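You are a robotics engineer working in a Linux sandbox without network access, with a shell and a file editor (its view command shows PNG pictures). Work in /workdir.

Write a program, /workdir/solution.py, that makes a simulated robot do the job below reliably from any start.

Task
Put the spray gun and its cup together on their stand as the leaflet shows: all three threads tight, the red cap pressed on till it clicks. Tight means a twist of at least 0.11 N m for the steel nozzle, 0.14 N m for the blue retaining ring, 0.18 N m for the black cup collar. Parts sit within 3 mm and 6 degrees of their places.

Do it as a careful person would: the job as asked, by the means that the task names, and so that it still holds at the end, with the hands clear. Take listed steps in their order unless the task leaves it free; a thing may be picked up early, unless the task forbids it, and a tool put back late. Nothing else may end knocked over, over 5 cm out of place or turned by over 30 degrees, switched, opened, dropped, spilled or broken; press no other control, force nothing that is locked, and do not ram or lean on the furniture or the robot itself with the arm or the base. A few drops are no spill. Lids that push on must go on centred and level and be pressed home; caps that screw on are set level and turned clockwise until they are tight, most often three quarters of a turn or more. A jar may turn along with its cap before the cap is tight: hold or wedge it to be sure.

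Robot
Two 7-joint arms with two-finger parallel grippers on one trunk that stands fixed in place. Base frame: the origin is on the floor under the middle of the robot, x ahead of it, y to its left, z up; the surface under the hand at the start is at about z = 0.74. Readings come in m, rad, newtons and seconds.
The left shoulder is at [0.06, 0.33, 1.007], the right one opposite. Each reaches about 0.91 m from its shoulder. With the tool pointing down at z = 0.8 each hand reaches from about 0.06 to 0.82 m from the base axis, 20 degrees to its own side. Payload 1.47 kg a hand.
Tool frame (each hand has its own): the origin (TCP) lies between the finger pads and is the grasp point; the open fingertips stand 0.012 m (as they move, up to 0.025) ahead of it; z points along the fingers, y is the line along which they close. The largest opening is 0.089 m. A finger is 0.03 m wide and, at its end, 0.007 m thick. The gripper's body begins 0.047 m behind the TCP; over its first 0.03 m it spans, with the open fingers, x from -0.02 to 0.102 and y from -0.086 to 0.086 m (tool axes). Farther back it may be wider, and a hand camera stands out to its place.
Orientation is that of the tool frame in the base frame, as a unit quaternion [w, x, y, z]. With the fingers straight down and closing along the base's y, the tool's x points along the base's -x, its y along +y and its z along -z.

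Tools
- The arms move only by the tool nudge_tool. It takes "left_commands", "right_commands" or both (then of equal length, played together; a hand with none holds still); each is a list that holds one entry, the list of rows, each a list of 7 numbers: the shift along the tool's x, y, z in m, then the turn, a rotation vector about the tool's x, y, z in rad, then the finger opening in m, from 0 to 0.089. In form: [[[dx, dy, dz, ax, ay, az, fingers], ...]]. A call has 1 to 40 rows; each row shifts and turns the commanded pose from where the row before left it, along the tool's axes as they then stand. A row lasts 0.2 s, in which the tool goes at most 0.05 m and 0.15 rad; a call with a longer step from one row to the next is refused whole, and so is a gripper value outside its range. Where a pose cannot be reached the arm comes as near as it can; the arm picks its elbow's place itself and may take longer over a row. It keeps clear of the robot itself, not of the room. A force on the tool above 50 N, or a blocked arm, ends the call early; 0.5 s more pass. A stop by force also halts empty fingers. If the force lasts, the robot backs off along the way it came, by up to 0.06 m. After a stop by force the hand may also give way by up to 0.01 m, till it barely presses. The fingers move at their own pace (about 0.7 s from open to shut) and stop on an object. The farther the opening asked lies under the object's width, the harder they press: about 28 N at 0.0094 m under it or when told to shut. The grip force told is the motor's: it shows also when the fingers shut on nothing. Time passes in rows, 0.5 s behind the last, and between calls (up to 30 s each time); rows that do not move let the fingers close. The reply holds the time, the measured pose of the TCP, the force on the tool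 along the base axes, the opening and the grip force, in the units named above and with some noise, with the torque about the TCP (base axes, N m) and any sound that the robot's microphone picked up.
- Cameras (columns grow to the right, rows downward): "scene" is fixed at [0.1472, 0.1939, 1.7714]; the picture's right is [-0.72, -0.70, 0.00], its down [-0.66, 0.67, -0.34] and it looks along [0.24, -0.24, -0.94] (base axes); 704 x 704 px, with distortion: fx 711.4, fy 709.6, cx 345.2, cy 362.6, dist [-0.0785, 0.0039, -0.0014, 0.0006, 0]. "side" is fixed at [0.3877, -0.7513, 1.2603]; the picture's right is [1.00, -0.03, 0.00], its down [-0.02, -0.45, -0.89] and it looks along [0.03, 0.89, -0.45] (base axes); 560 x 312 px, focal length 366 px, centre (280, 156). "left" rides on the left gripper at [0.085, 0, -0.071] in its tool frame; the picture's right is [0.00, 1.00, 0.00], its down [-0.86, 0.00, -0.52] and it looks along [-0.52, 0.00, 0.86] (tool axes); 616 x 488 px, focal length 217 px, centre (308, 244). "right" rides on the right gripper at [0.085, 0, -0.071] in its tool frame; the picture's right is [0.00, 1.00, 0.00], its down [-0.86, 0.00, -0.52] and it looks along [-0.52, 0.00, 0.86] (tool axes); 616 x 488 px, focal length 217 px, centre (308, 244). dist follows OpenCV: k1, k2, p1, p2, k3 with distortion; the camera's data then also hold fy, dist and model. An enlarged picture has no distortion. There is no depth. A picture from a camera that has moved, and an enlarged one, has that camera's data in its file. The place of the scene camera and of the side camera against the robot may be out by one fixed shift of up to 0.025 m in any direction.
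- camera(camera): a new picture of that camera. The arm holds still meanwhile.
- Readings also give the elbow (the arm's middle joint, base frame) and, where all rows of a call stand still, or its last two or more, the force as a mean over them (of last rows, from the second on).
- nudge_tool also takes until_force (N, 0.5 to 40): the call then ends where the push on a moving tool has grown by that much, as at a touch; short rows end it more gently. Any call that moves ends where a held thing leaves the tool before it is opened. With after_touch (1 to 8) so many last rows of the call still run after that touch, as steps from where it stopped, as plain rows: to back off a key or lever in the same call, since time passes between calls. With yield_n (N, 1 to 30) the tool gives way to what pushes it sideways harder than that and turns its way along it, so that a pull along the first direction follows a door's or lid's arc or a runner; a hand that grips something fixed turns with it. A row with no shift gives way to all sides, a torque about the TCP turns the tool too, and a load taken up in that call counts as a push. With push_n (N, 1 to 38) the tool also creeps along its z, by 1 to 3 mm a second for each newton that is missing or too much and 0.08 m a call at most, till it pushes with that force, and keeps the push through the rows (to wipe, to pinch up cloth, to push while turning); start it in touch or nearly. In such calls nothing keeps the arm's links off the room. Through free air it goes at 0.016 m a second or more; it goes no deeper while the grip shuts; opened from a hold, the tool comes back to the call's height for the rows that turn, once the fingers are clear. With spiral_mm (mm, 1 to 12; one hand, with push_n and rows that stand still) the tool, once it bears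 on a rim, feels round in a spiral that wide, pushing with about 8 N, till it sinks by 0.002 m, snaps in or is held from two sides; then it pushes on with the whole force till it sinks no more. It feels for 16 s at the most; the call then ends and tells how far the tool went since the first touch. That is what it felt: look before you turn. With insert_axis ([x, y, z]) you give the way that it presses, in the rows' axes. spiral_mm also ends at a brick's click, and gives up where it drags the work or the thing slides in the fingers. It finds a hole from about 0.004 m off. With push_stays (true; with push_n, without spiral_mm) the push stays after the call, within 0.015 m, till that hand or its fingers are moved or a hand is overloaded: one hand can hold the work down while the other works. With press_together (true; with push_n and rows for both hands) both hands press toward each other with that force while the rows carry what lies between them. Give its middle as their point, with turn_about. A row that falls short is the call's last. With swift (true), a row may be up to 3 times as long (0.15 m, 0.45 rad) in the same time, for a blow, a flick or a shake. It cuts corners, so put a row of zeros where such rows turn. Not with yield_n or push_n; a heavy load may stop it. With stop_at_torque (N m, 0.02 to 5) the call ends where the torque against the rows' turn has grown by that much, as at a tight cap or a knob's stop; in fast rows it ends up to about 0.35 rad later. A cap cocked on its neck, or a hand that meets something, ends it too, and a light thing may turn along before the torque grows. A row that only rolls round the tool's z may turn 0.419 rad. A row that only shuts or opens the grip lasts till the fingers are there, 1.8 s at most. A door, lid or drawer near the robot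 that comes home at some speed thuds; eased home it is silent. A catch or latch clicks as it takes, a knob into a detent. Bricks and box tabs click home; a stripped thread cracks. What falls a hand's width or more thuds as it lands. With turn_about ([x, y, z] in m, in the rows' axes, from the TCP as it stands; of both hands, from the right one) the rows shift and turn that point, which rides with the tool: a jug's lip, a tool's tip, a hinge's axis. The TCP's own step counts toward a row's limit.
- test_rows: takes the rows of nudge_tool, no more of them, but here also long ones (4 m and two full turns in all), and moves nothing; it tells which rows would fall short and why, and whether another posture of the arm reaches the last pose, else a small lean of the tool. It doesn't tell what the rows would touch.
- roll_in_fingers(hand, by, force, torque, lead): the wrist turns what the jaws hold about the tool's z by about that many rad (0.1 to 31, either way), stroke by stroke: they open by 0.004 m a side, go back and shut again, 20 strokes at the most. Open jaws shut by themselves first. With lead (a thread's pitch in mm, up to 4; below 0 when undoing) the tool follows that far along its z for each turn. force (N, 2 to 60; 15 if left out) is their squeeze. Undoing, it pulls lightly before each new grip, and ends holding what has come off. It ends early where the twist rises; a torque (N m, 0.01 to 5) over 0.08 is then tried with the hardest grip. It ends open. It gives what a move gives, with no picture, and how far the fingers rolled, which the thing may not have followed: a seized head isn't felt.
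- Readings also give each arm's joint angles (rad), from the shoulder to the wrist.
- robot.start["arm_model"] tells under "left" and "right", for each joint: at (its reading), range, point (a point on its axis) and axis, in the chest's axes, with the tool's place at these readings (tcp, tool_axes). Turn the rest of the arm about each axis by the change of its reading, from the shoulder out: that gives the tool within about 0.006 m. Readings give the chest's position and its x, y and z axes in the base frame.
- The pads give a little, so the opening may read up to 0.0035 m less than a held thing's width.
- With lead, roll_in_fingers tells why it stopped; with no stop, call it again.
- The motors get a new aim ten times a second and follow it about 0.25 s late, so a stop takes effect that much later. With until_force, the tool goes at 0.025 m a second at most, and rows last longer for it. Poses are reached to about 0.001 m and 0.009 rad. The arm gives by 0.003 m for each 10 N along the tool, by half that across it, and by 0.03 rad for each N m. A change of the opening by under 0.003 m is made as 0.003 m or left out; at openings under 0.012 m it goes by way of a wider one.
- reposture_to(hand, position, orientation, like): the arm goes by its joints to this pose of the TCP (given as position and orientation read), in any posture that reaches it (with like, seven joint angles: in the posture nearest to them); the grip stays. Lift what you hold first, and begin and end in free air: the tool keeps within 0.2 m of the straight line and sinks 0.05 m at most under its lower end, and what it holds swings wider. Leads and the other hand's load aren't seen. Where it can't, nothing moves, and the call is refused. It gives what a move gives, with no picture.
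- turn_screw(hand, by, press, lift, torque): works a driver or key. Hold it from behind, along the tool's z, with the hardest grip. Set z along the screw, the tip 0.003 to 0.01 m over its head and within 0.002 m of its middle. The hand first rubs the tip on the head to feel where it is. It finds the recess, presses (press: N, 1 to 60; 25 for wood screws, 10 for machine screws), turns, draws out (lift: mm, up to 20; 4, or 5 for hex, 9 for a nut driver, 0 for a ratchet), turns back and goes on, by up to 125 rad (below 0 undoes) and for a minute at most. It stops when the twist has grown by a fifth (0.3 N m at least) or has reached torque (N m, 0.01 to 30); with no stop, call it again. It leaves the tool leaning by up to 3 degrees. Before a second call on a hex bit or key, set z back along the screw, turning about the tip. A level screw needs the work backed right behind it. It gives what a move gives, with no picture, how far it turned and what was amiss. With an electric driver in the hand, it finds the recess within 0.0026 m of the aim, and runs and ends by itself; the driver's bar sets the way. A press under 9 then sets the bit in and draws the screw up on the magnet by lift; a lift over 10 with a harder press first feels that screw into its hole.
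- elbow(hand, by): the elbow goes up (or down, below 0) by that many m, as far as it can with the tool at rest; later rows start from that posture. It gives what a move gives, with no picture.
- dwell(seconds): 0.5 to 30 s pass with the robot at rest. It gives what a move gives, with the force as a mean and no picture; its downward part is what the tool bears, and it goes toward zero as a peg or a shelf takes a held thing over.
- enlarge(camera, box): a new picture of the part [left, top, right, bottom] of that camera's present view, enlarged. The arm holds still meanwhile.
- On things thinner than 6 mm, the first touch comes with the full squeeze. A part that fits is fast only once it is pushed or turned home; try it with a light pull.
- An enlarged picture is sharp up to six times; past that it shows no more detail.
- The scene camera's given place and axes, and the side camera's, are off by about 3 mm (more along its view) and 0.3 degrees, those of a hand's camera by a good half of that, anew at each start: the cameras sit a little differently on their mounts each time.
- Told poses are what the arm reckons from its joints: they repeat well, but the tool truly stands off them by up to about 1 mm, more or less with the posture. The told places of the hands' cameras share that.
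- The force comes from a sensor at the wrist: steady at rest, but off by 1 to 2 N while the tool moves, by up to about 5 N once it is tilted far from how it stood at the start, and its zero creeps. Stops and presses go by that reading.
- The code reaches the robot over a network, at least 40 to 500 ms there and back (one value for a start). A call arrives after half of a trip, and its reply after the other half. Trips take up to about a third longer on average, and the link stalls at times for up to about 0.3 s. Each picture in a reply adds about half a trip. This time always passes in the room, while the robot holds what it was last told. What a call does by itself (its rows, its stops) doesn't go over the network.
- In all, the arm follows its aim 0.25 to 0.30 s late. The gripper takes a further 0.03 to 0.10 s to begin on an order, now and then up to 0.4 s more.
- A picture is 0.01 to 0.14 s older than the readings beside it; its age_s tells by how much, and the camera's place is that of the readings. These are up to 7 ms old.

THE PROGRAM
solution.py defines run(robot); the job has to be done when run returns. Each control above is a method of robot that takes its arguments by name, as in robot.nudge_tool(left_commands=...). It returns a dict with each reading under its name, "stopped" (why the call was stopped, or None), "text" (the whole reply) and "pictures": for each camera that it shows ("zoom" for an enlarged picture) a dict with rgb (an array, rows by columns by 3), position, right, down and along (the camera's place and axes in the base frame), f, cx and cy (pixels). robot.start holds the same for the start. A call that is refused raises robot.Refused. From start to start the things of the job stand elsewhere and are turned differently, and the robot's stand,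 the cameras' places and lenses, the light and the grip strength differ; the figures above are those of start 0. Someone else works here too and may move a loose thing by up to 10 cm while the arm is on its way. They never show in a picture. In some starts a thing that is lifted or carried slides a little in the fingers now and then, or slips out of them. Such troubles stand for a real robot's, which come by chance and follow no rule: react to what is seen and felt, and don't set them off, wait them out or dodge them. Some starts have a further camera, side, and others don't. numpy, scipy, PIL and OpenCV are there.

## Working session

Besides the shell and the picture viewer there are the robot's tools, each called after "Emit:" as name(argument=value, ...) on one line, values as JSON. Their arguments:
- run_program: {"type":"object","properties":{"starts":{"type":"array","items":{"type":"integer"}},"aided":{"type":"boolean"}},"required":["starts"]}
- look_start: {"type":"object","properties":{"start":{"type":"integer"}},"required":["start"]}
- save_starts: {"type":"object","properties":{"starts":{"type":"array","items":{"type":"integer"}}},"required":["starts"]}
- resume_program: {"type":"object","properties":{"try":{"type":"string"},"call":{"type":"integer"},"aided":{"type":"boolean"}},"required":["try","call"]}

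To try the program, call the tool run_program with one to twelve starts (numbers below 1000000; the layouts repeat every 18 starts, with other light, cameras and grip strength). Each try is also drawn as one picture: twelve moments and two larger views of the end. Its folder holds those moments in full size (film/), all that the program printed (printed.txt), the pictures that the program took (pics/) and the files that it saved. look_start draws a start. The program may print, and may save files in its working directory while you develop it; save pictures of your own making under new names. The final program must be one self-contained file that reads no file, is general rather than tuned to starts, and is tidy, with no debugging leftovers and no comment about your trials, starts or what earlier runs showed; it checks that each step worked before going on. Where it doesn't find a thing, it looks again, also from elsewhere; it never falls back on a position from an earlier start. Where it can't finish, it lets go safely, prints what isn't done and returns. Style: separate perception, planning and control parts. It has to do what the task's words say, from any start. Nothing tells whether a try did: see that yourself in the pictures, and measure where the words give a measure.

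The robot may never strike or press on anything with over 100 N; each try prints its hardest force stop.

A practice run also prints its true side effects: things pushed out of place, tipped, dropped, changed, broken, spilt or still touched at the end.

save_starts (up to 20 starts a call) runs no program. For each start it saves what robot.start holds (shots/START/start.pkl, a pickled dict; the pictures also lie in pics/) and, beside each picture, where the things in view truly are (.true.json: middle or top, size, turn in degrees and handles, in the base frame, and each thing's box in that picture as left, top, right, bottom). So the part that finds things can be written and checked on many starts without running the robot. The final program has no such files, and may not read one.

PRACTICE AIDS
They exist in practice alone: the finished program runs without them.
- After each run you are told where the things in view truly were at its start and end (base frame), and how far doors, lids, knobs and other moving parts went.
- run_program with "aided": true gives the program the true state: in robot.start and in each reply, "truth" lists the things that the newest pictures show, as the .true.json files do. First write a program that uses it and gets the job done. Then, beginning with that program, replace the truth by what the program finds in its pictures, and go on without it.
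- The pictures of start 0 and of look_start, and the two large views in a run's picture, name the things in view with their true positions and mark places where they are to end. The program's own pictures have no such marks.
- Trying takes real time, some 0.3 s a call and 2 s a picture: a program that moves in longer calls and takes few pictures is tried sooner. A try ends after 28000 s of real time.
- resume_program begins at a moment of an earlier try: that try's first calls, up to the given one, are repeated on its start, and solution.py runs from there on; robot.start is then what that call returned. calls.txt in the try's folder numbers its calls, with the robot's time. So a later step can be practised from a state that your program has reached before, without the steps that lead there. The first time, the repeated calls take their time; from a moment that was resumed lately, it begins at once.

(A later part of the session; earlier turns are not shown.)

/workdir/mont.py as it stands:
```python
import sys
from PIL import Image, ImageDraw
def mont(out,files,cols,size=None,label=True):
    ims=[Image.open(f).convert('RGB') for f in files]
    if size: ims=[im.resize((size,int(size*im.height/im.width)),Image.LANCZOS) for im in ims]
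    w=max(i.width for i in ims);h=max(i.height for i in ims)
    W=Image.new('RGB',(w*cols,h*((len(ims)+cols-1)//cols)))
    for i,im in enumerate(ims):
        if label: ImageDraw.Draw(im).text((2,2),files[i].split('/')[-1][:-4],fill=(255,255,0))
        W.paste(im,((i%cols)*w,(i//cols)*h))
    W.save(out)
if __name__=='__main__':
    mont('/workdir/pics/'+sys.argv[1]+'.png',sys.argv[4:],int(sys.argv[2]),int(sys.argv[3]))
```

Emit:
run_program(starts=[200,201,202,203,204,205,206,207,208,209,210,211])

```text
start 200: the program ran to its end; ended at 867 s after 399 calls; force stops 0; side effects: none; picture: runs/039_start200/film.png
truly, at the start (base frame, m): needle spring middle [0.325, 0.122, 0.752], turned 162.0 degrees; paint needle middle [0.401, 0.026, 0.775], turned -87.0 degrees; white gasket middle [0.403, -0.028, 0.757], turned -87.0 degrees; black baffle ring middle [0.612, -0.118, 0.744], turned 122.0 degrees; brass air cap middle [0.388, -0.263, 0.758], turned -123.0 degrees; grey outer cup middle [0.627, 0.311, 0.772], turned -177.0 degrees; white cup liner middle [0.385, 0.156, 0.769], turned -160.0 degrees; green strainer middle [0.431, 0.287, 0.751], turned -159.0 degrees; yellow cup lid middle [0.381, -0.143, 0.758], turned -170.0 degrees; steel nozzle middle [0.455, -0.139, 0.752], turned 128.0 degrees; blue retaining ring middle [0.649, 0.066, 0.753], turned -148.0 degrees; black cup collar middle [0.645, 0.154, 0.748], turned -12.0 degrees; red spout cap middle [0.572, -0.207, 0.748], turned -100.0 degrees; parts block middle [0.401, 0.021, 0.748], turned -87.0 degrees
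truly, at the end (base frame, m): needle spring middle [0.52, 0.005, 0.826], turned 124.0 degrees; paint needle middle [0.52, 0.005, 0.867], turned -89.0 degrees; white gasket middle [0.52, 0.005, 0.867], turned -76.0 degrees; black baffle ring middle [0.52, 0.006, 0.873], turned 134.0 degrees; brass air cap middle [0.52, 0.005, 0.896], turned -90.0 degrees; grey outer cup middle [0.52, 0.111, 0.78], turned 155.0 degrees; white cup liner middle [0.52, 0.111, 0.785], turned 40.0 degrees; green strainer middle [0.52, 0.11, 0.819], turned 19.0 degrees; yellow cup lid middle [0.52, 0.11, 0.834], turned 60.0 degrees; steel nozzle middle [0.52, 0.005, 0.89], turned 130.0 degrees; blue retaining ring middle [0.52, 0.005, 0.873], turned -164.0 degrees; black cup collar middle [0.52, 0.111, 0.814], turned 158.0 degrees; red spout cap middle [0.52, 0.11, 0.853], turned -65.0 degrees; white mailer right front ear middle [0.358, 0.533, 0.741], turned to -0.0 degrees (shut 90.0, open 0.0); white mailer right inner wall middle [0.437, 0.469, 0.741], turned to 0.0 degrees (shut 90.0, open 0.0); white mailer right wall top middle [0.437, 0.498, 0.741], turned to 0.0 degrees (shut 90.0, open 0.0)
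truly, parts that move: white mailer right front ear turns from 90 (shut) to 0 (open) degrees: -0 at the start, -0 to -0 on the way, -0 at the end; white mailer right inner wall turns from 90 (shut) to 0 (open) degrees: 0 at the start, 0 to 0 on the way, 0 at the end; white mailer right wall top turns from 90 (shut) to 0 (open) degrees: 0 at the start, 0 to 0 on the way, 0 at the end; white mailer right lid wing turns from 90 (shut) to 0 (open) degrees: 0 at the start, 0 to 0 on the way, 0 at the end
The gun and its cup are assembled.

start 201: the program ran to its end; ended at 994 s after 483 calls; force stops 0; side effects: none; picture: runs/039_start201/film.png
truly, at the start (base frame, m): needle spring middle [0.671, 0.305, 0.752], turned 84.0 degrees; paint needle middle [0.518, -0.023, 0.775], turned -98.0 degrees; white gasket middle [0.51, -0.078, 0.757], turned -98.0 degrees; black baffle ring middle [0.503, -0.174, 0.744], turned 18.0 degrees; brass air cap middle [0.721, -0.052, 0.758], turned -163.0 degrees; grey outer cup middle [0.65, 0.171, 0.772], turned -124.0 degrees; white cup liner middle [0.497, 0.205, 0.769], turned 62.0 degrees; green strainer middle [0.75, 0.25, 0.751], turned -132.0 degrees; yellow cup lid middle [0.426, -0.02, 0.758], turned -142.0 degrees; steel nozzle middle [0.718, -0.265, 0.752], turned -60.0 degrees; blue retaining ring middle [0.759, -0.168, 0.753], turned -16.0 degrees; black cup collar middle [0.734, 0.052, 0.748], turned -77.0 degrees; red spout cap middle [0.66, -0.248, 0.748], turned 77.0 degrees; parts block middle [0.518, -0.028, 0.748], turned -98.0 degrees; white mailer right inner wall middle [0.537, 0.419, 0.741], turned to 0.0 degrees (shut 90.0, open 0.0)
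truly, at the end (base frame, m): needle spring middle [0.62, -0.045, 0.826], turned 63.0 degrees; paint needle middle [0.62, -0.045, 0.867], turned -101.0 degrees; white gasket middle [0.62, -0.044, 0.867], turned -104.0 degrees; black baffle ring middle [0.62, -0.045, 0.873], turned 16.0 degrees; brass air cap middle [0.62, -0.045, 0.896], turned -90.0 degrees; grey outer cup middle [0.62, 0.061, 0.78], turned 110.0 degrees; white cup liner middle [0.621, 0.061, 0.785], turned -112.0 degrees; green strainer middle [0.62, 0.061, 0.819], turned 42.0 degrees; yellow cup lid middle [0.621, 0.06, 0.834], turned 41.0 degrees; steel nozzle middle [0.62, -0.045, 0.89], turned -48.0 degrees; blue retaining ring middle [0.62, -0.045, 0.873], turned 2.0 degrees; black cup collar middle [0.62, 0.061, 0.814], turned -87.0 degrees; red spout cap middle [0.621, 0.06, 0.853], turned 100.0 degrees; white mailer right front ear middle [0.458, 0.483, 0.741], turned to -0.0 degrees (shut 90.0, open 0.0); white mailer right inner wall middle [0.537, 0.419, 0.741], turned to 0.0 degrees (shut 90.0, open 0.0); white mailer right wall top middle [0.537, 0.448, 0.741], turned to 0.0 degrees (shut 90.0, open 0.0)
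truly, parts that move: white mailer right inner wall turns from 90 (shut) to 0 (open) degrees: 0 at the start, 0 to 0 on the way, 0 at the end; white mailer right front ear turns from 90 (shut) to 0 (open) degrees: -0 at the start, -0 to -0 on the way, -0 at the end; white mailer right wall top turns from 90 (shut) to 0 (open) degrees: 0 at the start, 0 to 0 on the way, 0 at the end; white mailer right back ear turns from 90 (shut) to 0 (open) degrees: 0 at the start, 0 to 0 on the way, 0 at the end; white mailer right lid wing turns from 90 (shut) to 0 (open) degrees: 0 at the start, 0 to 0 on the way, 0 at the end
Trying again: the black baffle ring is not where it was.
The gun and its cup are assembled.

start 202: the program ran to its end; ended at 1003 s after 444 calls; force stops 0; side effects: none; picture: runs/039_start202/film.png
truly, at the start (base frame, m): needle spring middle [0.396, -0.202, 0.752], turned 66.0 degrees; paint needle middle [0.414, 0.135, 0.775], turned -89.0 degrees; white gasket middle [0.415, 0.08, 0.757], turned -89.0 degrees; black baffle ring middle [0.331, -0.035, 0.744], turned 128.0 degrees; brass air cap middle [0.424, -0.246, 0.758], turned -49.0 degrees; grey outer cup middle [0.363, 0.272, 0.772], turned 129.0 degrees; white cup liner middle [0.614, 0.329, 0.769], turned -76.0 degrees; green strainer middle [0.603, 0.083, 0.751], turned -60.0 degrees; yellow cup lid middle [0.336, 0.041, 0.758], turned 68.0 degrees; steel nozzle middle [0.445, -0.006, 0.752], turned 177.0 degrees; blue retaining ring middle [0.516, -0.176, 0.753], turned 58.0 degrees; black cup collar middle [0.632, 0.197, 0.748], turned -137.0 degrees; red spout cap middle [0.588, -0.224, 0.748], turned 38.0 degrees; parts block middle [0.414, 0.13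, 0.748], turned -89.0 degrees
truly, at the end (base frame, m): needle spring middle [0.52, 0.055, 0.826], turned 87.0 degrees; paint needle middle [0.52, 0.055, 0.867], turned -99.0 degrees; white gasket middle [0.52, 0.055, 0.867], turned -88.0 degrees; black baffle ring middle [0.52, 0.056, 0.873], turned 124.0 degrees; brass air cap middle [0.52, 0.055, 0.896], turned -90.0 degrees; grey outer cup middle [0.521, 0.16, 0.78], turned -20.0 degrees; white cup liner middle [0.52, 0.16, 0.785], turned 96.0 degrees; green strainer middle [0.52, 0.161, 0.819], turned 126.0 degrees; yellow cup lid middle [0.521, 0.161, 0.834], turned -81.0 degrees; steel nozzle middle [0.52, 0.055, 0.89], turned 90.0 degrees; blue retaining ring middle [0.52, 0.055, 0.873], turned 82.0 degrees; black cup collar middle [0.521, 0.16, 0.814], turned 116.0 degrees; red spout cap middle [0.521, 0.161, 0.853], turned 72.0 degrees; white mailer right inner wall middle [0.437, 0.519, 0.741], turned to 0.0 degrees (shut 90.0, open 0.0); white mailer right front ear middle [0.358, 0.583, 0.741], turned to -0.0 degrees (shut 90.0, open 0.0); white mailer right wall top middle [0.437, 0.548, 0.741], turned to 0.0 degrees (shut 90.0, open 0.0)
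truly, parts that move: white mailer right inner wall turns from 90 (shut) to 0 (open) degrees: 0 at the start, 0 to 0 on the way, 0 at the end; white mailer right front ear turns from 90 (shut) to 0 (open) degrees: -0 at the start, -0 to -0 on the way, -0 at the end; white mailer right wall top turns from 90 (shut) to 0 (open) degrees: 0 at the start, 0 to 0 on the way, 0 at the end; white mailer right lid wing turns from 90 (shut) to 0 (open) degrees: 0 at the start, 0 to 0 on the way, 0 at the end
Trying again: the left arm was stopped: stopped in row 6 (left hand): the held thing left the tool; the commanded pose is now the measured one.
The gun and its cup are assembled.

start 203: the program ran to its end; ended at 1027 s after 416 calls; force stops 0; side effects: none; picture: runs/039_start203/film.png
truly, at the start (base frame, m): needle spring middle [0.391, 0.145, 0.752], turned -83.0 degrees; paint needle middle [0.368, 0.017, 0.775], turned -105.0 degrees; white gasket middle [0.354, -0.036, 0.757], turned -105.0 degrees; black baffle ring middle [0.345, -0.216, 0.744], turned 71.0 degrees; brass air cap middle [0.412, -0.196, 0.758], turned 150.0 degrees; grey outer cup middle [0.567, 0.208, 0.772], turned -11.0 degrees; white cup liner middle [0.46, 0.23, 0.769], turned -64.0 degrees; green strainer middle [0.307, 0.156, 0.751], turned -21.0 degrees; yellow cup lid middle [0.453, 0.338, 0.758], turned 158.0 degrees; steel nozzle middle [0.54, -0.256, 0.752], turned 48.0 degrees; blue retaining ring middle [0.6, -0.208, 0.753], turned 115.0 degrees; black cup collar middle [0.593, 0.313, 0.748], turned -161.0 degrees; red spout cap middle [0.647, -0.102, 0.748], turned 42.0 degrees; parts block middle [0.367, 0.012, 0.748], turned -105.0 degrees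; green thumb nut middle [0.523, -0.524, 0.748], turned 90.0 degrees
truly, at the end (base frame, m): needle spring middle [0.52, 0.005, 0.826], turned -41.0 degrees; paint needle middle [0.52, 0.005, 0.867], turned -97.0 degrees; white gasket middle [0.52, 0.005, 0.867], turned -96.0 degrees; black baffle ring middle [0.52, 0.006, 0.873], turned 90.0 degrees; brass air cap middle [0.52, 0.005, 0.896], turned -88.0 degrees; grey outer cup middle [0.52, 0.111, 0.78], turned -139.0 degrees; white cup liner middle [0.521, 0.111, 0.785], turned 109.0 degrees; green strainer middle [0.52, 0.111, 0.819], turned 177.0 degrees; yellow cup lid middle [0.52, 0.111, 0.834], turned -44.0 degrees; steel nozzle middle [0.52, 0.005, 0.89], turned 60.0 degrees; blue retaining ring middle [0.52, 0.005, 0.873], turned 139.0 degrees; black cup collar middle [0.52, 0.111, 0.814], turned -110.0 degrees; red spout cap middle [0.52, 0.111, 0.853], turned 65.0 degrees; white mailer right front ear middle [0.358, 0.533, 0.741], turned to -0.0 degrees (shut 90.0, open 0.0); white mailer right inner wall middle [0.437, 0.469, 0.741], turned to 0.0 degrees (shut 90.0, open 0.0); white mailer right wall top middle [0.437, 0.498, 0.741], turned to 0.0 degrees (shut 90.0, open 0.0)
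truly, parts that move: white mailer right front ear turns from 90 (shut) to 0 (open) degrees: -0 at the start, -0 to -0 on the way, -0 at the end; white mailer right inner wall turns from 90 (shut) to 0 (open) degrees: 0 at the start, 0 to 0 on the way, 0 at the end; white mailer right wall top turns from 90 (shut) to 0 (open) degrees: 0 at the start, 0 to 0 on the way, 0 at the end; white mailer right lid wing turns from 90 (shut) to 0 (open) degrees: 0 at the start, 0 to 0 on the way, 0 at the end
Trying again: the black baffle ring is not where it was.
The gun and its cup are assembled.

start 204: the program ran to its end; ended at 1301 s after 573 calls; force stops 0; side effects: none; picture: runs/039_start204/film.png
truly, at the start (base frame, m): needle spring middle [0.479, -0.062, 0.752], turned 15.0 degrees; paint needle middle [0.501, 0.058, 0.775], turned -81.0 degrees; white gasket middle [0.51, 0.003, 0.757], turned -81.0 degrees; black baffle ring middle [0.726, -0.109, 0.744], turned 4.0 degrees; brass air cap middle [0.414, 0.075, 0.758], turned 51.0 degrees; grey outer cup middle [0.438, 0.209, 0.772], turned 11.0 degrees; white cup liner middle [0.505, 0.329, 0.769], turned 38.0 degrees; green strainer middle [0.559, 0.208, 0.751], turned -22.0 degrees; yellow cup lid middle [0.612, 0.342, 0.758], turned 147.0 degrees; steel nozzle middle [0.476, -0.192, 0.752], turned 72.0 degrees; blue retaining ring middle [0.775, 0.093, 0.753], turned 98.0 degrees; black cup collar middle [0.751, -0.003, 0.748], turned 42.0 degrees; red spout cap middle [0.431, -0.031, 0.748], turned 33.0 degrees; parts block middle [0.502, 0.053, 0.748], turned -81.0 degrees
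truly, at the end (base frame, m): needle spring middle [0.62, 0.005, 0.826], turned -6.0 degrees; paint needle middle [0.62, 0.005, 0.867], turned -79.0 degrees; white gasket middle [0.62, 0.005, 0.867], turned -72.0 degrees; black baffle ring middle [0.62, 0.005, 0.873], turned 16.0 degrees; brass air cap middle [0.62, 0.005, 0.896], turned 90.0 degrees; grey outer cup middle [0.621, 0.11, 0.78], turned -48.0 degrees; white cup liner middle [0.62, 0.11, 0.785], turned -140.0 degrees; green strainer middle [0.62, 0.111, 0.819], turned 173.0 degrees; yellow cup lid middle [0.621, 0.11, 0.834], turned -45.0 degrees; steel nozzle middle [0.62, 0.005, 0.89], turned -47.0 degrees; blue retaining ring middle [0.62, 0.005, 0.873], turned 68.0 degrees; black cup collar middle [0.621, 0.11, 0.814], turned -30.0 degrees; red spout cap middle [0.621, 0.11, 0.853], turned 56.0 degrees; white mailer right front ear middle [0.458, 0.533, 0.741], turned to -0.0 degrees (shut 90.0, open 0.0); white mailer right inner wall middle [0.537, 0.469, 0.741], turned to 0.0 degrees (shut 90.0, open 0.0); white mailer right wall top middle [0.537, 0.498, 0.741], turned to 0.0 degrees (shut 90.0, open 0.0)
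truly, parts that move: white mailer right front ear turns from 90 (shut) to 0 (open) degrees: -0 at the start, -0 to -0 on the way, -0 at the end; white mailer right inner wall turns from 90 (shut) to 0 (open) degrees: 0 at the start, 0 to 0 on the way, 0 at the end; white mailer right wall top turns from 90 (shut) to 0 (open) degrees: 0 at the start, 0 to 0 on the way, 0 at the end; white mailer right outer wall turns from 90 (shut) to 0 (open) degrees: -0 at the start, -0 to -0 on the way, -0 at the end
Trying again: the right arm was stopped: stopped in row 8 (right hand): the held thing left the tool; the commanded pose is now the measured one.
Trying again: the right arm was stopped: stopped in row 4 (right hand): the held thing left the tool; the commanded pose is now the measured one.
Trying again: the steel nozzle is not where it was.
The gun and its cup are assembled.

start 205: the program ran to its end; ended at 943 s after 416 calls; force stops 0; side effects: none; picture: runs/039_start205/film.png
truly, at the start (base frame, m): needle spring middle [0.376, -0.171, 0.752], turned -174.0 degrees; paint needle middle [0.389, 0.063, 0.775], turned -75.0 degrees; white gasket middle [0.404, 0.01, 0.757], turned -75.0 degrees; black baffle ring middle [0.312, 0.141, 0.744], turned -7.0 degrees; brass air cap middle [0.529, -0.261, 0.758], turned -67.0 degrees; grey outer cup middle [0.622, 0.176, 0.772], turned -2.0 degrees; white cup liner middle [0.398, 0.184, 0.769], turned -161.0 degrees; green strainer middle [0.522, 0.176, 0.751], turned 5.0 degrees; yellow cup lid middle [0.346, -0.076, 0.758], turned 137.0 degrees; steel nozzle middle [0.537, -0.208, 0.752], turned 173.0 degrees; blue retaining ring middle [0.653, -0.299, 0.753], turned 100.0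 degrees; black cup collar middle [0.635, -0.02, 0.748], turned 12.0 degrees; red spout cap middle [0.346, -0.267, 0.748], turned 110.0 degrees; parts block middle [0.39, 0.058, 0.748], turned -75.0 degrees
truly, at the end (base frame, m): needle spring middle [0.52, -0.045, 0.826], turned -157.0 degrees; paint needle middle [0.52, -0.045, 0.867], turned -73.0 degrees; white gasket middle [0.52, -0.045, 0.867], turned -91.0 degrees; black baffle ring middle [0.519, -0.045, 0.873], turned -7.0 degrees; brass air cap middle [0.52, -0.045, 0.896], turned -88.0 degrees; grey outer cup middle [0.521, 0.061, 0.78], turned -132.0 degrees; white cup liner middle [0.521, 0.06, 0.785], turned 28.0 degrees; green strainer middle [0.521, 0.061, 0.819], turned -177.0 degrees; yellow cup lid middle [0.521, 0.061, 0.834], turned -36.0 degrees; steel nozzle middle [0.52, -0.045, 0.89], turned -168.0 degrees; blue retaining ring middle [0.52, -0.045, 0.873], turned 134.0 degrees; black cup collar middle [0.521, 0.061, 0.814], turned 23.0 degrees; red spout cap middle [0.521, 0.061, 0.853], turned 133.0 degrees; white mailer right front ear middle [0.358, 0.483, 0.741], turned to -0.0 degrees (shut 90.0, open 0.0); white mailer right inner wall middle [0.437, 0.419, 0.741], turned to 0.0 degrees (shut 90.0, open 0.0); white mailer right wall top middle [0.437, 0.448, 0.741], turned to 0.0 degrees (shut 90.0, open 0.0)
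truly, parts that move: white mailer right front ear turns from 90 (shut) to 0 (open) degrees: -0 at the start, -0 to -0 on the way, -0 at the end; white mailer right inner wall turns from 90 (shut) to 0 (open) degrees: 0 at the start, 0 to 0 on the way, 0 at the end; white mailer right wall top turns from 90 (shut) to 0 (open) degrees: 0 at the start, 0 to 0 on the way, 0 at the end
The gun and its cup are assembled.

start 206: the program ran to its end; ended at 873 s after 402 calls; force stops 0; side effects: none; picture: runs/039_start206/film.png
truly, at the start (base frame, m): needle spring middle [0.465, 0.235, 0.752], turned 95.0 degrees; paint needle middle [0.407, 0.056, 0.775], turned -95.0 degrees; white gasket middle [0.402, 0.001, 0.757], turned -95.0 degrees; black baffle ring middle [0.353, -0.125, 0.744], turned 48.0 degrees; brass air cap middle [0.379, -0.191, 0.758], turned -32.0 degrees; grey outer cup middle [0.616, 0.116, 0.772], turned -15.0 degrees; white cup liner middle [0.617, 0.326, 0.769], turned 150.0 degrees; green strainer middle [0.385, 0.364, 0.751], turned 44.0 degrees; yellow cup lid middle [0.317, -0.014, 0.758], turned 165.0 degrees; steel nozzle middle [0.445, -0.096, 0.752], turned -111.0 degrees; blue retaining ring middle [0.618, 0.001, 0.753], turned -145.0 degrees; black cup collar middle [0.383, 0.216, 0.748], turned 163.0 degrees; red spout cap middle [0.462, 0.0, 0.748], turned -105.0 degrees; parts block middle [0.406, 0.051, 0.748], turned -95.0 degrees
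truly, at the end (base frame, m): needle spring middle [0.52, 0.055, 0.826], turned 69.0 degrees; paint needle middle [0.52, 0.055, 0.867], turned -92.0 degrees; white gasket middle [0.52, 0.055, 0.867], turned -100.0 degrees; black baffle ring middle [0.52, 0.056, 0.873], turned 48.0 degrees; brass air cap middle [0.52, 0.055, 0.896], turned -90.0 degrees; grey outer cup middle [0.52, 0.161, 0.78], turned -175.0 degrees; white cup liner middle [0.52, 0.16, 0.785], turned -29.0 degrees; green strainer middle [0.52, 0.16, 0.819], turned -141.0 degrees; yellow cup lid middle [0.52, 0.16, 0.834], turned 17.0 degrees; steel nozzle middle [0.52, 0.055, 0.89], turned -122.0 degrees; blue retaining ring middle [0.52, 0.055, 0.873], turned -133.0 degrees; black cup collar middle [0.52, 0.161, 0.814], turned 53.0 degrees; red spout cap middle [0.52, 0.16, 0.853], turned -90.0 degrees; white mailer right inner wall middle [0.437, 0.519, 0.741], turned to 0.0 degrees (shut 90.0, open 0.0); white mailer right front ear middle [0.358, 0.583, 0.741], turned to -0.0 degrees (shut 90.0, open 0.0); white mailer right wall top middle [0.437, 0.548, 0.741], turned to 0.0 degrees (shut 90.0, open 0.0)
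truly, parts that move: white mailer right inner wall turns from 90 (shut) to 0 (open) degrees: 0 at the start, 0 to 0 on the way, 0 at the end; white mailer right front ear turns from 90 (shut) to 0 (open) degrees: -0 at the start, -0 to -0 on the way, -0 at the end; white mailer right wall top turns from 90 (shut) to 0 (open) degrees: 0 at the start, 0 to 0 on the way, 0 at the end; white mailer right lid wing turns from 90 (shut) to 0 (open) degrees: 0 at the start, 0 to 0 on the way, 0 at the end; white mailer right outer wall turns from 90 (shut) to 0 (open) degrees: -0 at the start, -0 to -0 on the way, -0 at the end
The gun and its cup are assembled.

start 207: the program ran to its end; ended at 3414 s after 1219 calls; force stops 0; side effects: none; picture: runs/039_start207/film.png
truly, at the start (base frame, m): needle spring middle [0.445, -0.344, 0.752], turned -125.0 degrees; paint needle middle [0.44, -0.07, 0.775], turned -96.0 degrees; white gasket middle [0.435, -0.124, 0.757], turned -96.0 degrees; black baffle ring middle [0.712, -0.277, 0.744], turned -44.0 degrees; brass air cap middle [0.377, -0.102, 0.758], turned -102.0 degrees; grey outer cup middle [0.669, 0.033, 0.772], turned 171.0 degrees; white cup liner middle [0.64, 0.174, 0.769], turned 20.0 degrees; green strainer middle [0.463, 0.227, 0.751], turned 70.0 degrees; yellow cup lid middle [0.445, 0.112, 0.758], turned 22.0 degrees; steel nozzle middle [0.428, -0.246, 0.752], turned 123.0 degrees; blue retaining ring middle [0.529, -0.307, 0.753], turned -136.0 degrees; black cup collar middle [0.661, -0.134, 0.748], turned -170.0 degrees; red spout cap middle [0.51, -0.106, 0.748], turned -115.0 degrees; parts block middle [0.44, -0.075, 0.748], turned -96.0 degrees
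truly, at the end (base frame, m): needle spring middle [0.57, -0.045, 0.826], turned -102.0 degrees; paint needle middle [0.57, -0.045, 0.867], turned -107.0 degrees; white gasket middle [0.57, -0.045, 0.867], turned -95.0 degrees; black baffle ring middle [0.571, -0.045, 0.873], turned -23.0 degrees; brass air cap middle [0.57, -0.045, 0.896], turned -90.0 degrees; grey outer cup middle [0.57, 0.061, 0.78], turned -60.0 degrees; white cup liner middle [0.57, 0.06, 0.785], turned 149.0 degrees; green strainer middle [0.477, 0.082, 0.751], turned 46.0 degrees; yellow cup lid middle [0.478, 0.082, 0.766], turned 1.0 degrees; steel nozzle middle [0.57, -0.045, 0.89], turned 123.0 degrees; blue retaining ring middle [0.57, -0.045, 0.873], turned -114.0 degrees; black cup collar middle [0.57, 0.061, 0.814], turned -122.0 degrees; red spout cap middle [0.571, 0.063, 0.768], turned -114.0 degrees; white mailer right front ear middle [0.408, 0.483, 0.741], turned to -0.0 degrees (shut 90.0, open 0.0); white mailer right inner wall middle [0.487, 0.419, 0.741], turned to 0.0 degrees (shut 90.0, open 0.0); white mailer right wall top middle [0.487, 0.448, 0.741], turned to 0.0 degrees (shut 90.0, open 0.0)
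truly, parts that move: white mailer right front ear turns from 90 (shut) to 0 (open) degrees: -0 at the start, -0 to -0 on the way, -0 at the end; white mailer right inner wall turns from 90 (shut) to 0 (open) degrees: 0 at the start, 0 to 0 on the way, 0 at the end; white mailer right wall top turns from 90 (shut) to 0 (open) degrees: 0 at the start, 0 to 0 on the way, 0 at the end
Trying again: the black cup collar does not go on.
Trying again: the black cup collar does not stand.
Trying again: the fingers met something at the cup.
Trying again: the red cap did not click.
Trying again: the red spout cap is not where it was.
Trying again: the fingers did not close on the fallen red spout cap.
Trying again: the red spout cap does not stand.
Trying again: the fingers did not close on the fallen red spout cap.
Trying again: the fingers did not close on the fallen red spout cap.
Giving up: the red spout cap does not stand.
Not done: fit the red spout cap.

start 208: the program ran to its end; ended at 879 s after 409 calls; force stops 0; side effects: none; picture: runs/039_start208/film.png
truly, at the start (base frame, m): needle spring middle [0.649, -0.037, 0.752], turned -149.0 degrees; paint needle middle [0.427, -0.039, 0.775], turned -98.0 degrees; white gasket middle [0.419, -0.094, 0.757], turned -98.0 degrees; black baffle ring middle [0.535, -0.272, 0.744], turned -136.0 degrees; brass air cap middle [0.409, -0.296, 0.758], turned -169.0 degrees; grey outer cup middle [0.627, 0.136, 0.772], turned 176.0 degrees; white cup liner middle [0.665, -0.218, 0.769], turned 149.0 degrees; green strainer middle [0.407, 0.125, 0.751], turned -8.0 degrees; yellow cup lid middle [0.53, 0.227, 0.758], turned 82.0 degrees; steel nozzle middle [0.709, -0.018, 0.752], turned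 109.0 degrees; blue retaining ring middle [0.416, -0.17, 0.753], turned 2.0 degrees; black cup collar middle [0.647, 0.049, 0.748], turned -6.0 degrees; red spout cap middle [0.703, -0.294, 0.748], turned 155.0 degrees; parts block middle [0.426, -0.044, 0.748], turned -98.0 degrees
truly, at the end (base frame, m): paint needle middle [0.57, -0.095, 0.867], turned -96.0 degrees; white gasket middle [0.57, -0.095, 0.867], turned -103.0 degrees; black baffle ring middle [0.57, -0.095, 0.873], turned -113.0 degrees; brass air cap middle [0.57, -0.095, 0.896], turned -90.0 degrees; grey outer cup middle [0.57, 0.01, 0.78], turned -4.0 degrees; white cup liner middle [0.57, 0.01, 0.785], turned 5.0 degrees; green strainer middle [0.571, 0.01, 0.819], turned -179.0 degrees; yellow cup lid middle [0.571, 0.01, 0.834], turned -101.0 degrees; steel nozzle middle [0.57, -0.095, 0.89], turned 83.0 degrees; blue retaining ring middle [0.57, -0.095, 0.873], turned 3.0 degrees; black cup collar middle [0.57, 0.01, 0.814], turned -29.0 degrees; red spout cap middle [0.571, 0.01, 0.853], turned 178.0 degrees; white mailer right front ear middle [0.408, 0.433, 0.741], turned to -0.0 degrees (shut 90.0, open 0.0); white mailer front wall middle [0.407, 0.54, 0.741], turned to 0.0 degrees (shut 90.0, open 0.0); white mailer right outer wall middle [0.487, 0.427, 0.741], turned to -0.0 degrees (shut 90.0, open 0.0); white mailer right wall top middle [0.487, 0.398, 0.741], turned to 0.0 degrees (shut 90.0, open 0.0)
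truly, parts that move: white mailer right inner wall turns from 90 (shut) to 0 (open) degrees: 0 at the start, 0 to 0 on the way, 0 at the end; white mailer right wall top turns from 90 (shut) to 0 (open) degrees: 0 at the start, 0 to 0 on the way, 0 at the end; white mailer right front ear turns from 90 (shut) to 0 (open) degrees: -0 at the start, -0 to -0 on the way, -0 at the end; white mailer front wall turns from 90 (shut) to 0 (open) degrees: 0 at the start, 0 to 0 on the way, 0 at the end; white mailer right outer wall turns from 90 (shut) to 0 (open) degrees: -0 at the start, -0 to -0 on the way, -0 at the end
The gun and its cup are assembled.

start 209: the program ran to its end; ended at 1049 s after 446 calls; force stops 0; side effects: none; picture: runs/039_start209/film.png
truly, at the start (base frame, m): needle spring middle [0.556, 0.106, 0.76], turned 121.0 degrees; paint needle middle [0.472, -0.029, 0.775], turned -85.0 degrees; white gasket middle [0.477, -0.084, 0.757], turned -85.0 degrees; black baffle ring middle [0.558, -0.16, 0.744], turned -136.0 degrees; brass air cap middle [0.492, -0.229, 0.758], turned -14.0 degrees; grey outer cup middle [0.661, 0.365, 0.772], turned 173.0 degrees; white cup liner middle [0.621, 0.251, 0.769], turned 76.0 degrees; green strainer middle [0.379, -0.06, 0.751], turned 32.0 degrees; yellow cup lid middle [0.397, 0.168, 0.758], turned -155.0 degrees; steel nozzle middle [0.658, -0.078, 0.752], turned 80.0 degrees; blue retaining ring middle [0.486, -0.163, 0.753], turned 58.0 degrees; black cup collar middle [0.674, 0.082, 0.748], turned 142.0 degrees; red spout cap middle [0.47, 0.117, 0.748], turned 96.0 degrees; parts block middle [0.472, -0.034, 0.748], turned -85.0 degrees
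truly, at the end (base frame, m): needle spring middle [0.57, 0.055, 0.826], turned 120.0 degrees; paint needle middle [0.57, 0.055, 0.867], turned -65.0 degrees; white gasket middle [0.57, 0.056, 0.867], turned -74.0 degrees; black baffle ring middle [0.57, 0.055, 0.873], turned -113.0 degrees; brass air cap middle [0.57, 0.055, 0.896], turned 90.0 degrees; grey outer cup middle [0.571, 0.16, 0.78], turned -134.0 degrees; white cup liner middle [0.571, 0.159, 0.785], turned -104.0 degrees; green strainer middle [0.571, 0.159, 0.819], turned -102.0 degrees; yellow cup lid middle [0.571, 0.159, 0.834], turned 47.0 degrees; steel nozzle middle [0.57, 0.055, 0.89], turned 86.0 degrees; blue retaining ring middle [0.57, 0.055, 0.873], turned 69.0 degrees; black cup collar middle [0.571, 0.16, 0.814], turned 61.0 degrees; red spout cap middle [0.571, 0.159, 0.853], turned 107.0 degrees; white mailer right front ear middle [0.408, 0.583, 0.741], turned to -0.0 degrees (shut 90.0, open 0.0); white mailer right inner wall middle [0.487, 0.519, 0.741], turned to 0.0 degrees (shut 90.0, open 0.0); white mailer right wall top middle [0.487, 0.548, 0.741], turned to 0.0 degrees (shut 90.0, open 0.0)
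truly, parts that move: white mailer right front ear turns from 90 (shut) to 0 (open) degrees: -0 at the start, -0 to -0 on the way, -0 at the end; white mailer right inner wall turns from 90 (shut) to 0 (open) degrees: 0 at the start, 0 to 0 on the way, 0 at the end; white mailer right wall top turns from 90 (shut) to 0 (open) degrees: 0 at the start, 0 to 0 on the way, 0 at the end; white mailer right lid wing turns from 90 (shut) to 0 (open) degrees: 0 at the start, 0 to 0 on the way, 0 at the end
Trying again: the paint needle has slid too far to hang straight.
The gun and its cup are assembled.

start 210: the program ran to its end; ended at 903 s after 396 calls; force stops 0; side effects: none; picture: runs/039_start210/film.png
truly, at the start (base frame, m): needle spring middle [0.418, -0.141, 0.752], turned -2.0 degrees; paint needle middle [0.403, 0.001, 0.775], turned -82.0 degrees; white gasket middle [0.411, -0.053, 0.757], turned -82.0 degrees; black baffle ring middle [0.608, -0.267, 0.744], turned 139.0 degrees; brass air cap middle [0.313, -0.123, 0.758], turned 90.0 degrees; grey outer cup middle [0.538, 0.292, 0.772], turned -105.0 degrees; white cup liner middle [0.38, 0.155, 0.769], turned 134.0 degrees; green strainer middle [0.439, 0.313, 0.751], turned 126.0 degrees; yellow cup lid middle [0.573, 0.177, 0.758], turned -158.0 degrees; steel nozzle middle [0.615, -0.09, 0.752], turned -5.0 degrees; blue retaining ring middle [0.39, -0.274, 0.753], turned 43.0 degrees; black cup collar middle [0.604, 0.038, 0.748], turned -5.0 degrees; red spout cap middle [0.374, -0.186, 0.748], turned -65.0 degrees; parts block middle [0.404, -0.004, 0.748], turned -82.0 degrees
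truly, at the end (base frame, m): needle spring middle [0.52, -0.045, 0.826], turned -3.0 degrees; paint needle middle [0.52, -0.045, 0.867], turned -97.0 degrees; white gasket middle [0.52, -0.045, 0.867], turned -86.0 degrees; black baffle ring middle [0.52, -0.045, 0.873], turned 162.0 degrees; brass air cap middle [0.52, -0.045, 0.896], turned 91.0 degrees; grey outer cup middle [0.521, 0.061, 0.78], turned 67.0 degrees; white cup liner middle [0.521, 0.061, 0.785], turned -28.0 degrees; green strainer middle [0.521, 0.061, 0.819], turned -65.0 degrees; yellow cup lid middle [0.521, 0.061, 0.834], turned 21.0 degrees; steel nozzle middle [0.52, -0.045, 0.89], turned -5.0 degrees; blue retaining ring middle [0.52, -0.045, 0.873], turned 51.0 degrees; black cup collar middle [0.521, 0.061, 0.814], turned -34.0 degrees; red spout cap middle [0.521, 0.061, 0.853], turned -53.0 degrees; white mailer right front ear middle [0.358, 0.483, 0.741], turned to -0.0 degrees (shut 90.0, open 0.0); white mailer right inner wall middle [0.437, 0.419, 0.741], turned to 0.0 degrees (shut 90.0, open 0.0); white mailer right wall top middle [0.437, 0.448, 0.741], turned to 0.0 degrees (shut 90.0, open 0.0)
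truly, parts that move: white mailer right front ear turns from 90 (shut) to 0 (open) degrees: -0 at the start, -0 to -0 on the way, -0 at the end; white mailer right inner wall turns from 90 (shut) to 0 (open) degrees: 0 at the start, 0 to 0 on the way, 0 at the end; white mailer right wall top turns from 90 (shut) to 0 (open) degrees: 0 at the start, 0 to 0 on the way, 0 at the end
The gun and its cup are assembled.

start 211: the program ran to its end; ended at 1061 s after 436 calls; force stops 0; side effects: none; picture: runs/039_start211/film.png
truly, at the start (base frame, m): needle spring middle [0.397, -0.212, 0.752], turned -121.0 degrees; paint needle middle [0.485, 0.004, 0.775], turned -92.0 degrees; white gasket middle [0.483, -0.051, 0.757], turned -92.0 degrees; black baffle ring middle [0.701, -0.193, 0.744], turned 62.0 degrees; brass air cap middle [0.568, -0.163, 0.758], turned 18.0 degrees; grey outer cup middle [0.669, 0.078, 0.772], turned 55.0 degrees; white cup liner middle [0.68, -0.01, 0.769], turned -56.0 degrees; green strainer middle [0.684, 0.243, 0.751], turned 108.0 degrees; yellow cup lid middle [0.397, 0.151, 0.758], turned -50.0 degrees; steel nozzle middle [0.494, 0.154, 0.752], turned -83.0 degrees; blue retaining ring middle [0.45, -0.135, 0.753], turned -152.0 degrees; black cup collar middle [0.601, 0.318, 0.748], turned -169.0 degrees; red spout cap middle [0.463, -0.277, 0.748], turned 115.0 degrees; parts block middle [0.485, -0.001, 0.748], turned -92.0 degrees
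truly, at the end (base frame, m): needle spring middle [0.57, 0.005, 0.826], turned -84.0 degrees; paint needle middle [0.57, 0.005, 0.867], turned -92.0 degrees; white gasket middle [0.57, 0.005, 0.867], turned -90.0 degrees; black baffle ring middle [0.57, 0.005, 0.873], turned 84.0 degrees; brass air cap middle [0.57, 0.005, 0.896], turned 92.0 degrees; grey outer cup middle [0.571, 0.11, 0.78], turned 24.0 degrees; white cup liner middle [0.57, 0.11, 0.785], turned -96.0 degrees; green strainer middle [0.57, 0.111, 0.819], turned 58.0 degrees; yellow cup lid middle [0.571, 0.111, 0.834], turned -81.0 degrees; steel nozzle middle [0.57, 0.005, 0.89], turned -109.0 degrees; blue retaining ring middle [0.57, 0.005, 0.873], turned -141.0 degrees; black cup collar middle [0.571, 0.11, 0.814], turned 175.0 degrees; red spout cap middle [0.571, 0.111, 0.853], turned 149.0 degrees; white mailer right front ear middle [0.408, 0.533, 0.741], turned to -0.0 degrees (shut 90.0, open 0.0); white mailer right inner wall middle [0.487, 0.469, 0.741], turned to 0.0 degrees (shut 90.0, open 0.0); white mailer right wall top middle [0.487, 0.498, 0.741], turned to 0.0 degrees (shut 90.0, open 0.0)
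truly, parts that move: white mailer right front ear turns from 90 (shut) to 0 (open) degrees: -0 at the start, -0 to -0 on the way, -0 at the end; white mailer right inner wall turns from 90 (shut) to 0 (open) degrees: 0 at the start, 0 to 0 on the way, 0 at the end; white mailer right wall top turns from 90 (shut) to 0 (open) degrees: 0 at the start, 0 to 0 on the way, 0 at the end
Trying again: the left arm was stopped: stopped in row 5 (left hand): the held thing left the tool; the commanded pose is now the measured one.
The gun and its cup are assembled.
```

View /workdir/runs/039_start207/film.png

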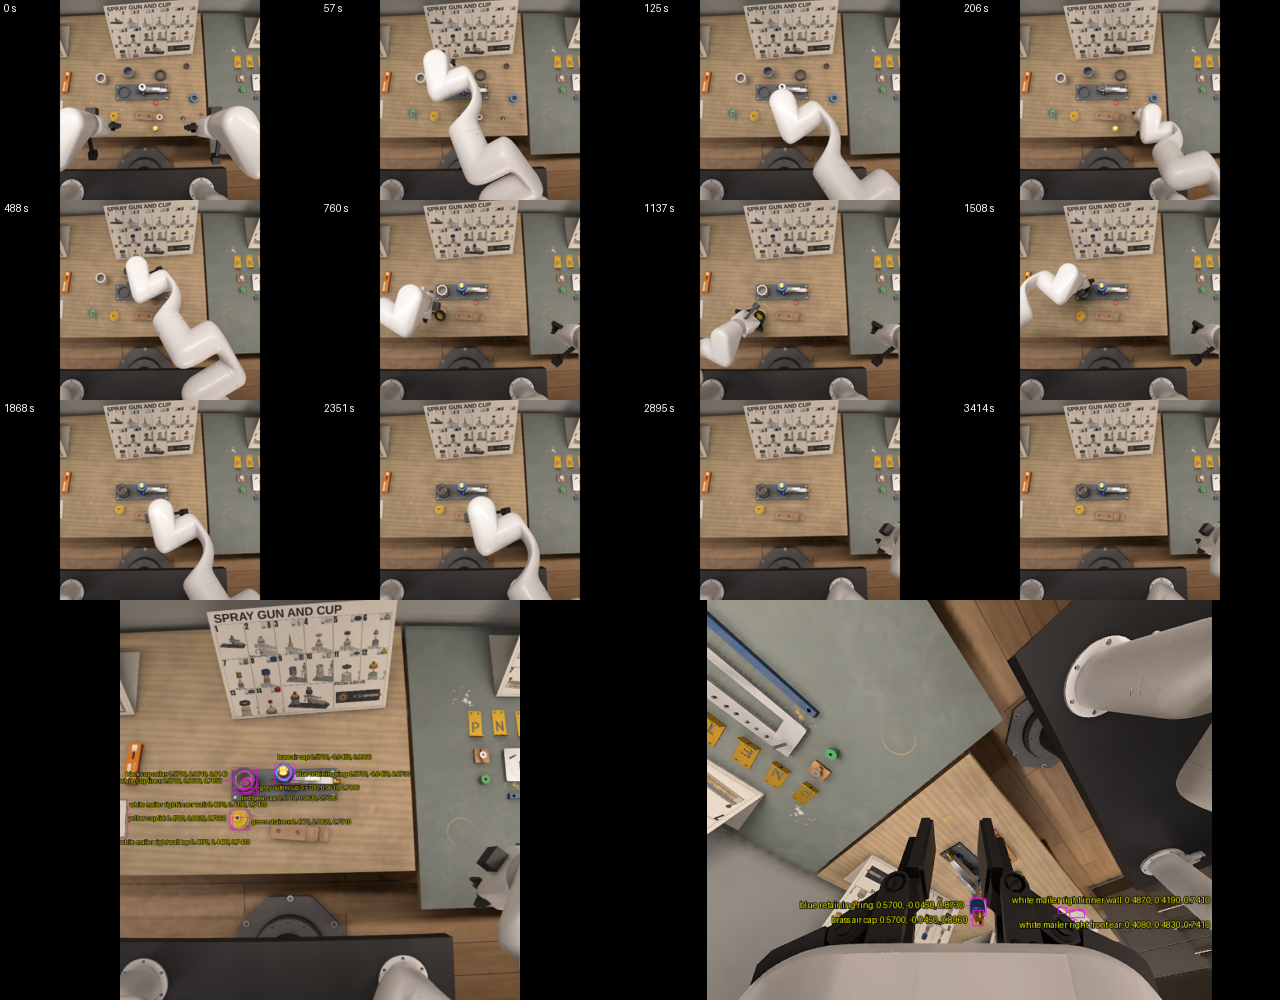

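```bash
cd /workdir; ls runs/039_start207; ls runs/039_start207/pics | wc -l; ls runs/039_start207/pics | head -150 | tr '\n' ' '; sed -n 290,400p runs/039_start207/calls.txt | tr '\n' ';'
```

```text
calls.txt
film
film.png
pics
printed.txt
solution.py
566
000_left.json 000_left.png 000_right.json 000_right.png 000_scene.json 000_scene.png 000_side.json 000_side.png 006_zoom.json 006_zoom.png 007_zoom.json 007_zoom.png 008_zoom.json 008_zoom.png 009_zoom.json 009_zoom.png 010_zoom.json 010_zoom.png 011_zoom.json 011_zoom.png 012_zoom.json 012_zoom.png 013_zoom.json 013_zoom.png 019_zoom.json 019_zoom.png 020_zoom.json 020_zoom.png 023_zoom.json 023_zoom.png 024_zoom.json 024_zoom.png 026_zoom.json 026_zoom.png 027_zoom.json 027_zoom.png 030_zoom.json 030_zoom.png 031_zoom.json 031_zoom.png 039_zoom.json 039_zoom.png 040_zoom.json 040_zoom.png 043_zoom.json 043_zoom.png 044_zoom.json 044_zoom.png 046_zoom.json 046_zoom.png 047_zoom.json 047_zoom.png 050_zoom.json 050_zoom.png 051_zoom.json 051_zoom.png 056_zoom.json 056_zoom.png 059_zoom.json 059_zoom.png 063_zoom.json 063_zoom.png 067_zoom.json 067_zoom.png 074_zoom.json 074_zoom.png 084_zoom.json 084_zoom.png 086_zoom.json 086_zoom.png 092_zoom.json 092_zoom.png 096_zoom.json 096_zoom.png 1000_zoom.json 1000_zoom.png 1001_zoom.json 1001_zoom.png 1002_zoom.json 1002_zoom.png 1003_zoom.json 1003_zoom.png 1004_zoom.json 1004_zoom.png 1005_zoom.json 1005_zoom.png 1006_zoom.json 1006_zoom.png 1007_zoom.json 1007_zoom.png 1011_zoom.json 1011_zoom.png 1013_zoom.json 1013_zoom.png 1015_zoom.json 1015_zoom.png 1028_zoom.json 1028_zoom.png 1030_zoom.json 1030_zoom.png 1032_zoom.json 1032_zoom.png 1046_zoom.json 1046_zoom.png 1048_zoom.json 1048_zoom.png 1050_zoom.json 1050_zoom.png 105_zoom.json 105_zoom.png 1063_zoom.json 1063_zoom.png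 1065_zoom.json 1065_zoom.png 1067_zoom.json 1067_zoom.png 1081_zoom.json 1081_zoom.png 1083_zoom.json 1083_zoom.png 1085_zoom.json 1085_zoom.png 1104_zoom.json 1104_zoom.png 1105_zoom.json 1105_zoom.png 1106_zoom.json 1106_zoom.png 1107_zoom.json 1107_zoom.png 1108_zoom.json 1108_zoom.png 1109_zoom.json 1109_zoom.png 110_zoom.json 110_zoom.png 1110_zoom.json 1110_zoom.png 1111_zoom.json 1111_zoom.png 1116_zoom.json 1116_zoom.png 1118_zoom.json 1118_zoom.png 1120_zoom.json 1120_zoom.png 112_zoom.json 112_zoom.png 1134_zoom.json 1134_zoom.png 290 605.4 s nudge_tool;291 606.4 s nudge_tool;292 607.4 s nudge_tool;293 608.4 s nudge_tool;294 609.4 s nudge_tool;295 610.8 s nudge_tool;296 610.8 s enlarge;297 613.3 s nudge_tool;298 615.8 s nudge_tool;299 615.9 s enlarge;300 617.0 s nudge_tool;301 618.0 s nudge_tool;302 618.9 s nudge_tool;303 619.9 s nudge_tool;304 623.1 s nudge_tool;305 624.5 s nudge_tool;306 625.9 s nudge_tool;307 626.0 s enlarge;308 628.3 s nudge_tool;309 630.4 s reposture_to;310 631.6 s nudge_tool;311 634.6 s reposture_to;312 636.7 s nudge_tool;313 636.8 s enlarge;314 639.2 s nudge_tool;315 639.2 s enlarge;316 642.2 s nudge_tool;317 643.2 s nudge_tool;318 644.2 s nudge_tool;319 645.1 s nudge_tool;320 646.1 s nudge_tool;321 647.5 s nudge_tool;322 647.6 s enlarge;323 650.2 s nudge_tool;324 656.3 s nudge_tool;325 656.4 s enlarge;326 657.4 s nudge_tool;327 658.4 s nudge_tool;328 663.6 s nudge_tool;329 663.6 s enlarge;330 680.9 s nudge_tool;331 682.3 s nudge_tool;332 682.4 s enlarge;333 699.6 s nudge_tool;334 701.0 s nudge_tool;335 701.2 s enlarge;336 718.4 s nudge_tool;337 720.2 s nudge_tool;338 721.4 s nudge_tool;339 724.2 s nudge_tool;340 725.8 s nudge_tool;341 727.2 s nudge_tool;342 728.4 s nudge_tool;343 730.4 s nudge_tool;344 732.5 s reposture_to;345 733.7 s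 nudge_tool;346 740.3 s reposture_to;347 741.5 s nudge_tool;348 741.6 s enlarge;349 741.7 s enlarge;350 741.8 s enlarge;351 741.9 s enlarge;352 742.5 s enlarge;353 742.6 s enlarge;354 742.7 s enlarge;355 742.8 s enlarge;356 747.0 s reposture_to;357 748.1 s nudge_tool;358 750.0 s reposture_to;359 751.4 s nudge_tool;360 751.4 s enlarge;361 755.9 s nudge_tool;362 755.9 s enlarge;363 760.4 s nudge_tool;364 760.4 s enlarge;365 796.2 s nudge_tool;366 797.4 s nudge_tool;367 798.4 s nudge_tool;368 799.4 s nudge_tool;369 800.4 s nudge_tool;370 802.6 s nudge_tool;371 804.0 s nudge_tool;372 805.4 s nudge_tool;373 807.2 s nudge_tool;374 810.8 s nudge_tool;375 811.9 s nudge_tool;376 813.3 s nudge_tool;377 814.5 s nudge_tool;378 816.3 s nudge_tool;379 820.7 s nudge_tool;380 820.8 s enlarge;381 825.2 s nudge_tool;382 825.2 s enlarge;383 829.7 s nudge_tool;384 829.8 s enlarge;385 865.5 s nudge_tool;386 866.8 s nudge_tool;387 868.7 s nudge_tool;388 870.1 s nudge_tool;389 871.5 s nudge_tool;390 873.4 s nudge_tool;391 876.0 s nudge_tool;392 877.8 s nudge_tool;393 879.2 s nudge_tool;394 880.4 s nudge_tool;395 882.1 s nudge_tool;396 886.1 s nudge_tool;397 886.2 s enlarge;398 890.6 s nudge_tool;399 890.8 s enlarge;400 895.2 s nudge_tool;
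```

```bash
cd /workdir; P=runs/039_start207/pics; python3 mont.py g 4 460 $P/299_zoom.png $P/307_zoom.png $P/313_zoom.png $P/315_zoom.png $P/322_zoom.png $P/325_zoom.png $P/329_zoom.png $P/332_zoom.png $P/335_zoom.png $P/360_zoom.png $P/362_zoom.png $P/364_zoom.png; for n in 315 322 325 329 332 335; do cat $P/${n}_zoom.json | tr -d ' \n' | cut -c1-330; echo; done
```

```text
{"position":[0.5368,0.1396,0.9182],"right":[0.9162,0.4005,-0.0057],"down":[0.3461,-0.7844,0.5147],"along":[0.2017,-0.4735,-0.8574],"f":846.1,"cx":311.9,"cy":97.8,"age_s":0.044}

{"position":[0.4095,0.1905,1.0328],"right":[0.9076,0.4197,-0.0019],"down":[0.3602,-0.7766,0.5168],"along":[0.2154,-0.4698,-0.8561],"f":1297.8,"cx":311.0,"cy":564.0,"age_s":0.022}



{"position":[0.409,0.1916,0.8399],"right":[0.9122,0.4097,0.0011],"down":[0.3492,-0.7789,0.521],"along":[0.2144,-0.4749,-0.8535],"f":670.3,"cx":312.6,"cy":61.8,"age_s":0.044}

{"position":[0.5351,0.1397,0.9396],"right":[0.9117,0.4108,-0.0043],"down":[0.3529,-0.7776,0.5204],"along":[0.2105,-0.4759,-0.8539],"f":670.3,"cx":312.6,"cy":61.8,"age_s":0.018}
Traceback (most recent call last):
  File "/workdir/mont.py", line 13, in <module>
    mont('/workdir/pics/'+sys.argv[1]+'.png',sys.argv[4:],int(sys.argv[2]),int(sys.argv[3]))
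    ~~~~^^^^^^^^^^^^^^^^^^^^^^^^^^^^^^^^^^^^^^^^^^^^^^^^^^^^^^^^^^^^^^^^^^^^^^^^^^^^^^^^^^^^
  File "/workdir/mont.py", line 4, in mont
    ims=[Image.open(f).convert('RGB') for f in files]
         ~~~~~~~~~~^^^
FileNotFoundError: [Errno 2] No such file or directory: 'runs/039_start207/pics/307_zoom.png'
cat: runs/039_start207/pics/325_zoom.json: No such file or directory
cat: runs/039_start207/pics/329_zoom.json: No such file or directory
```

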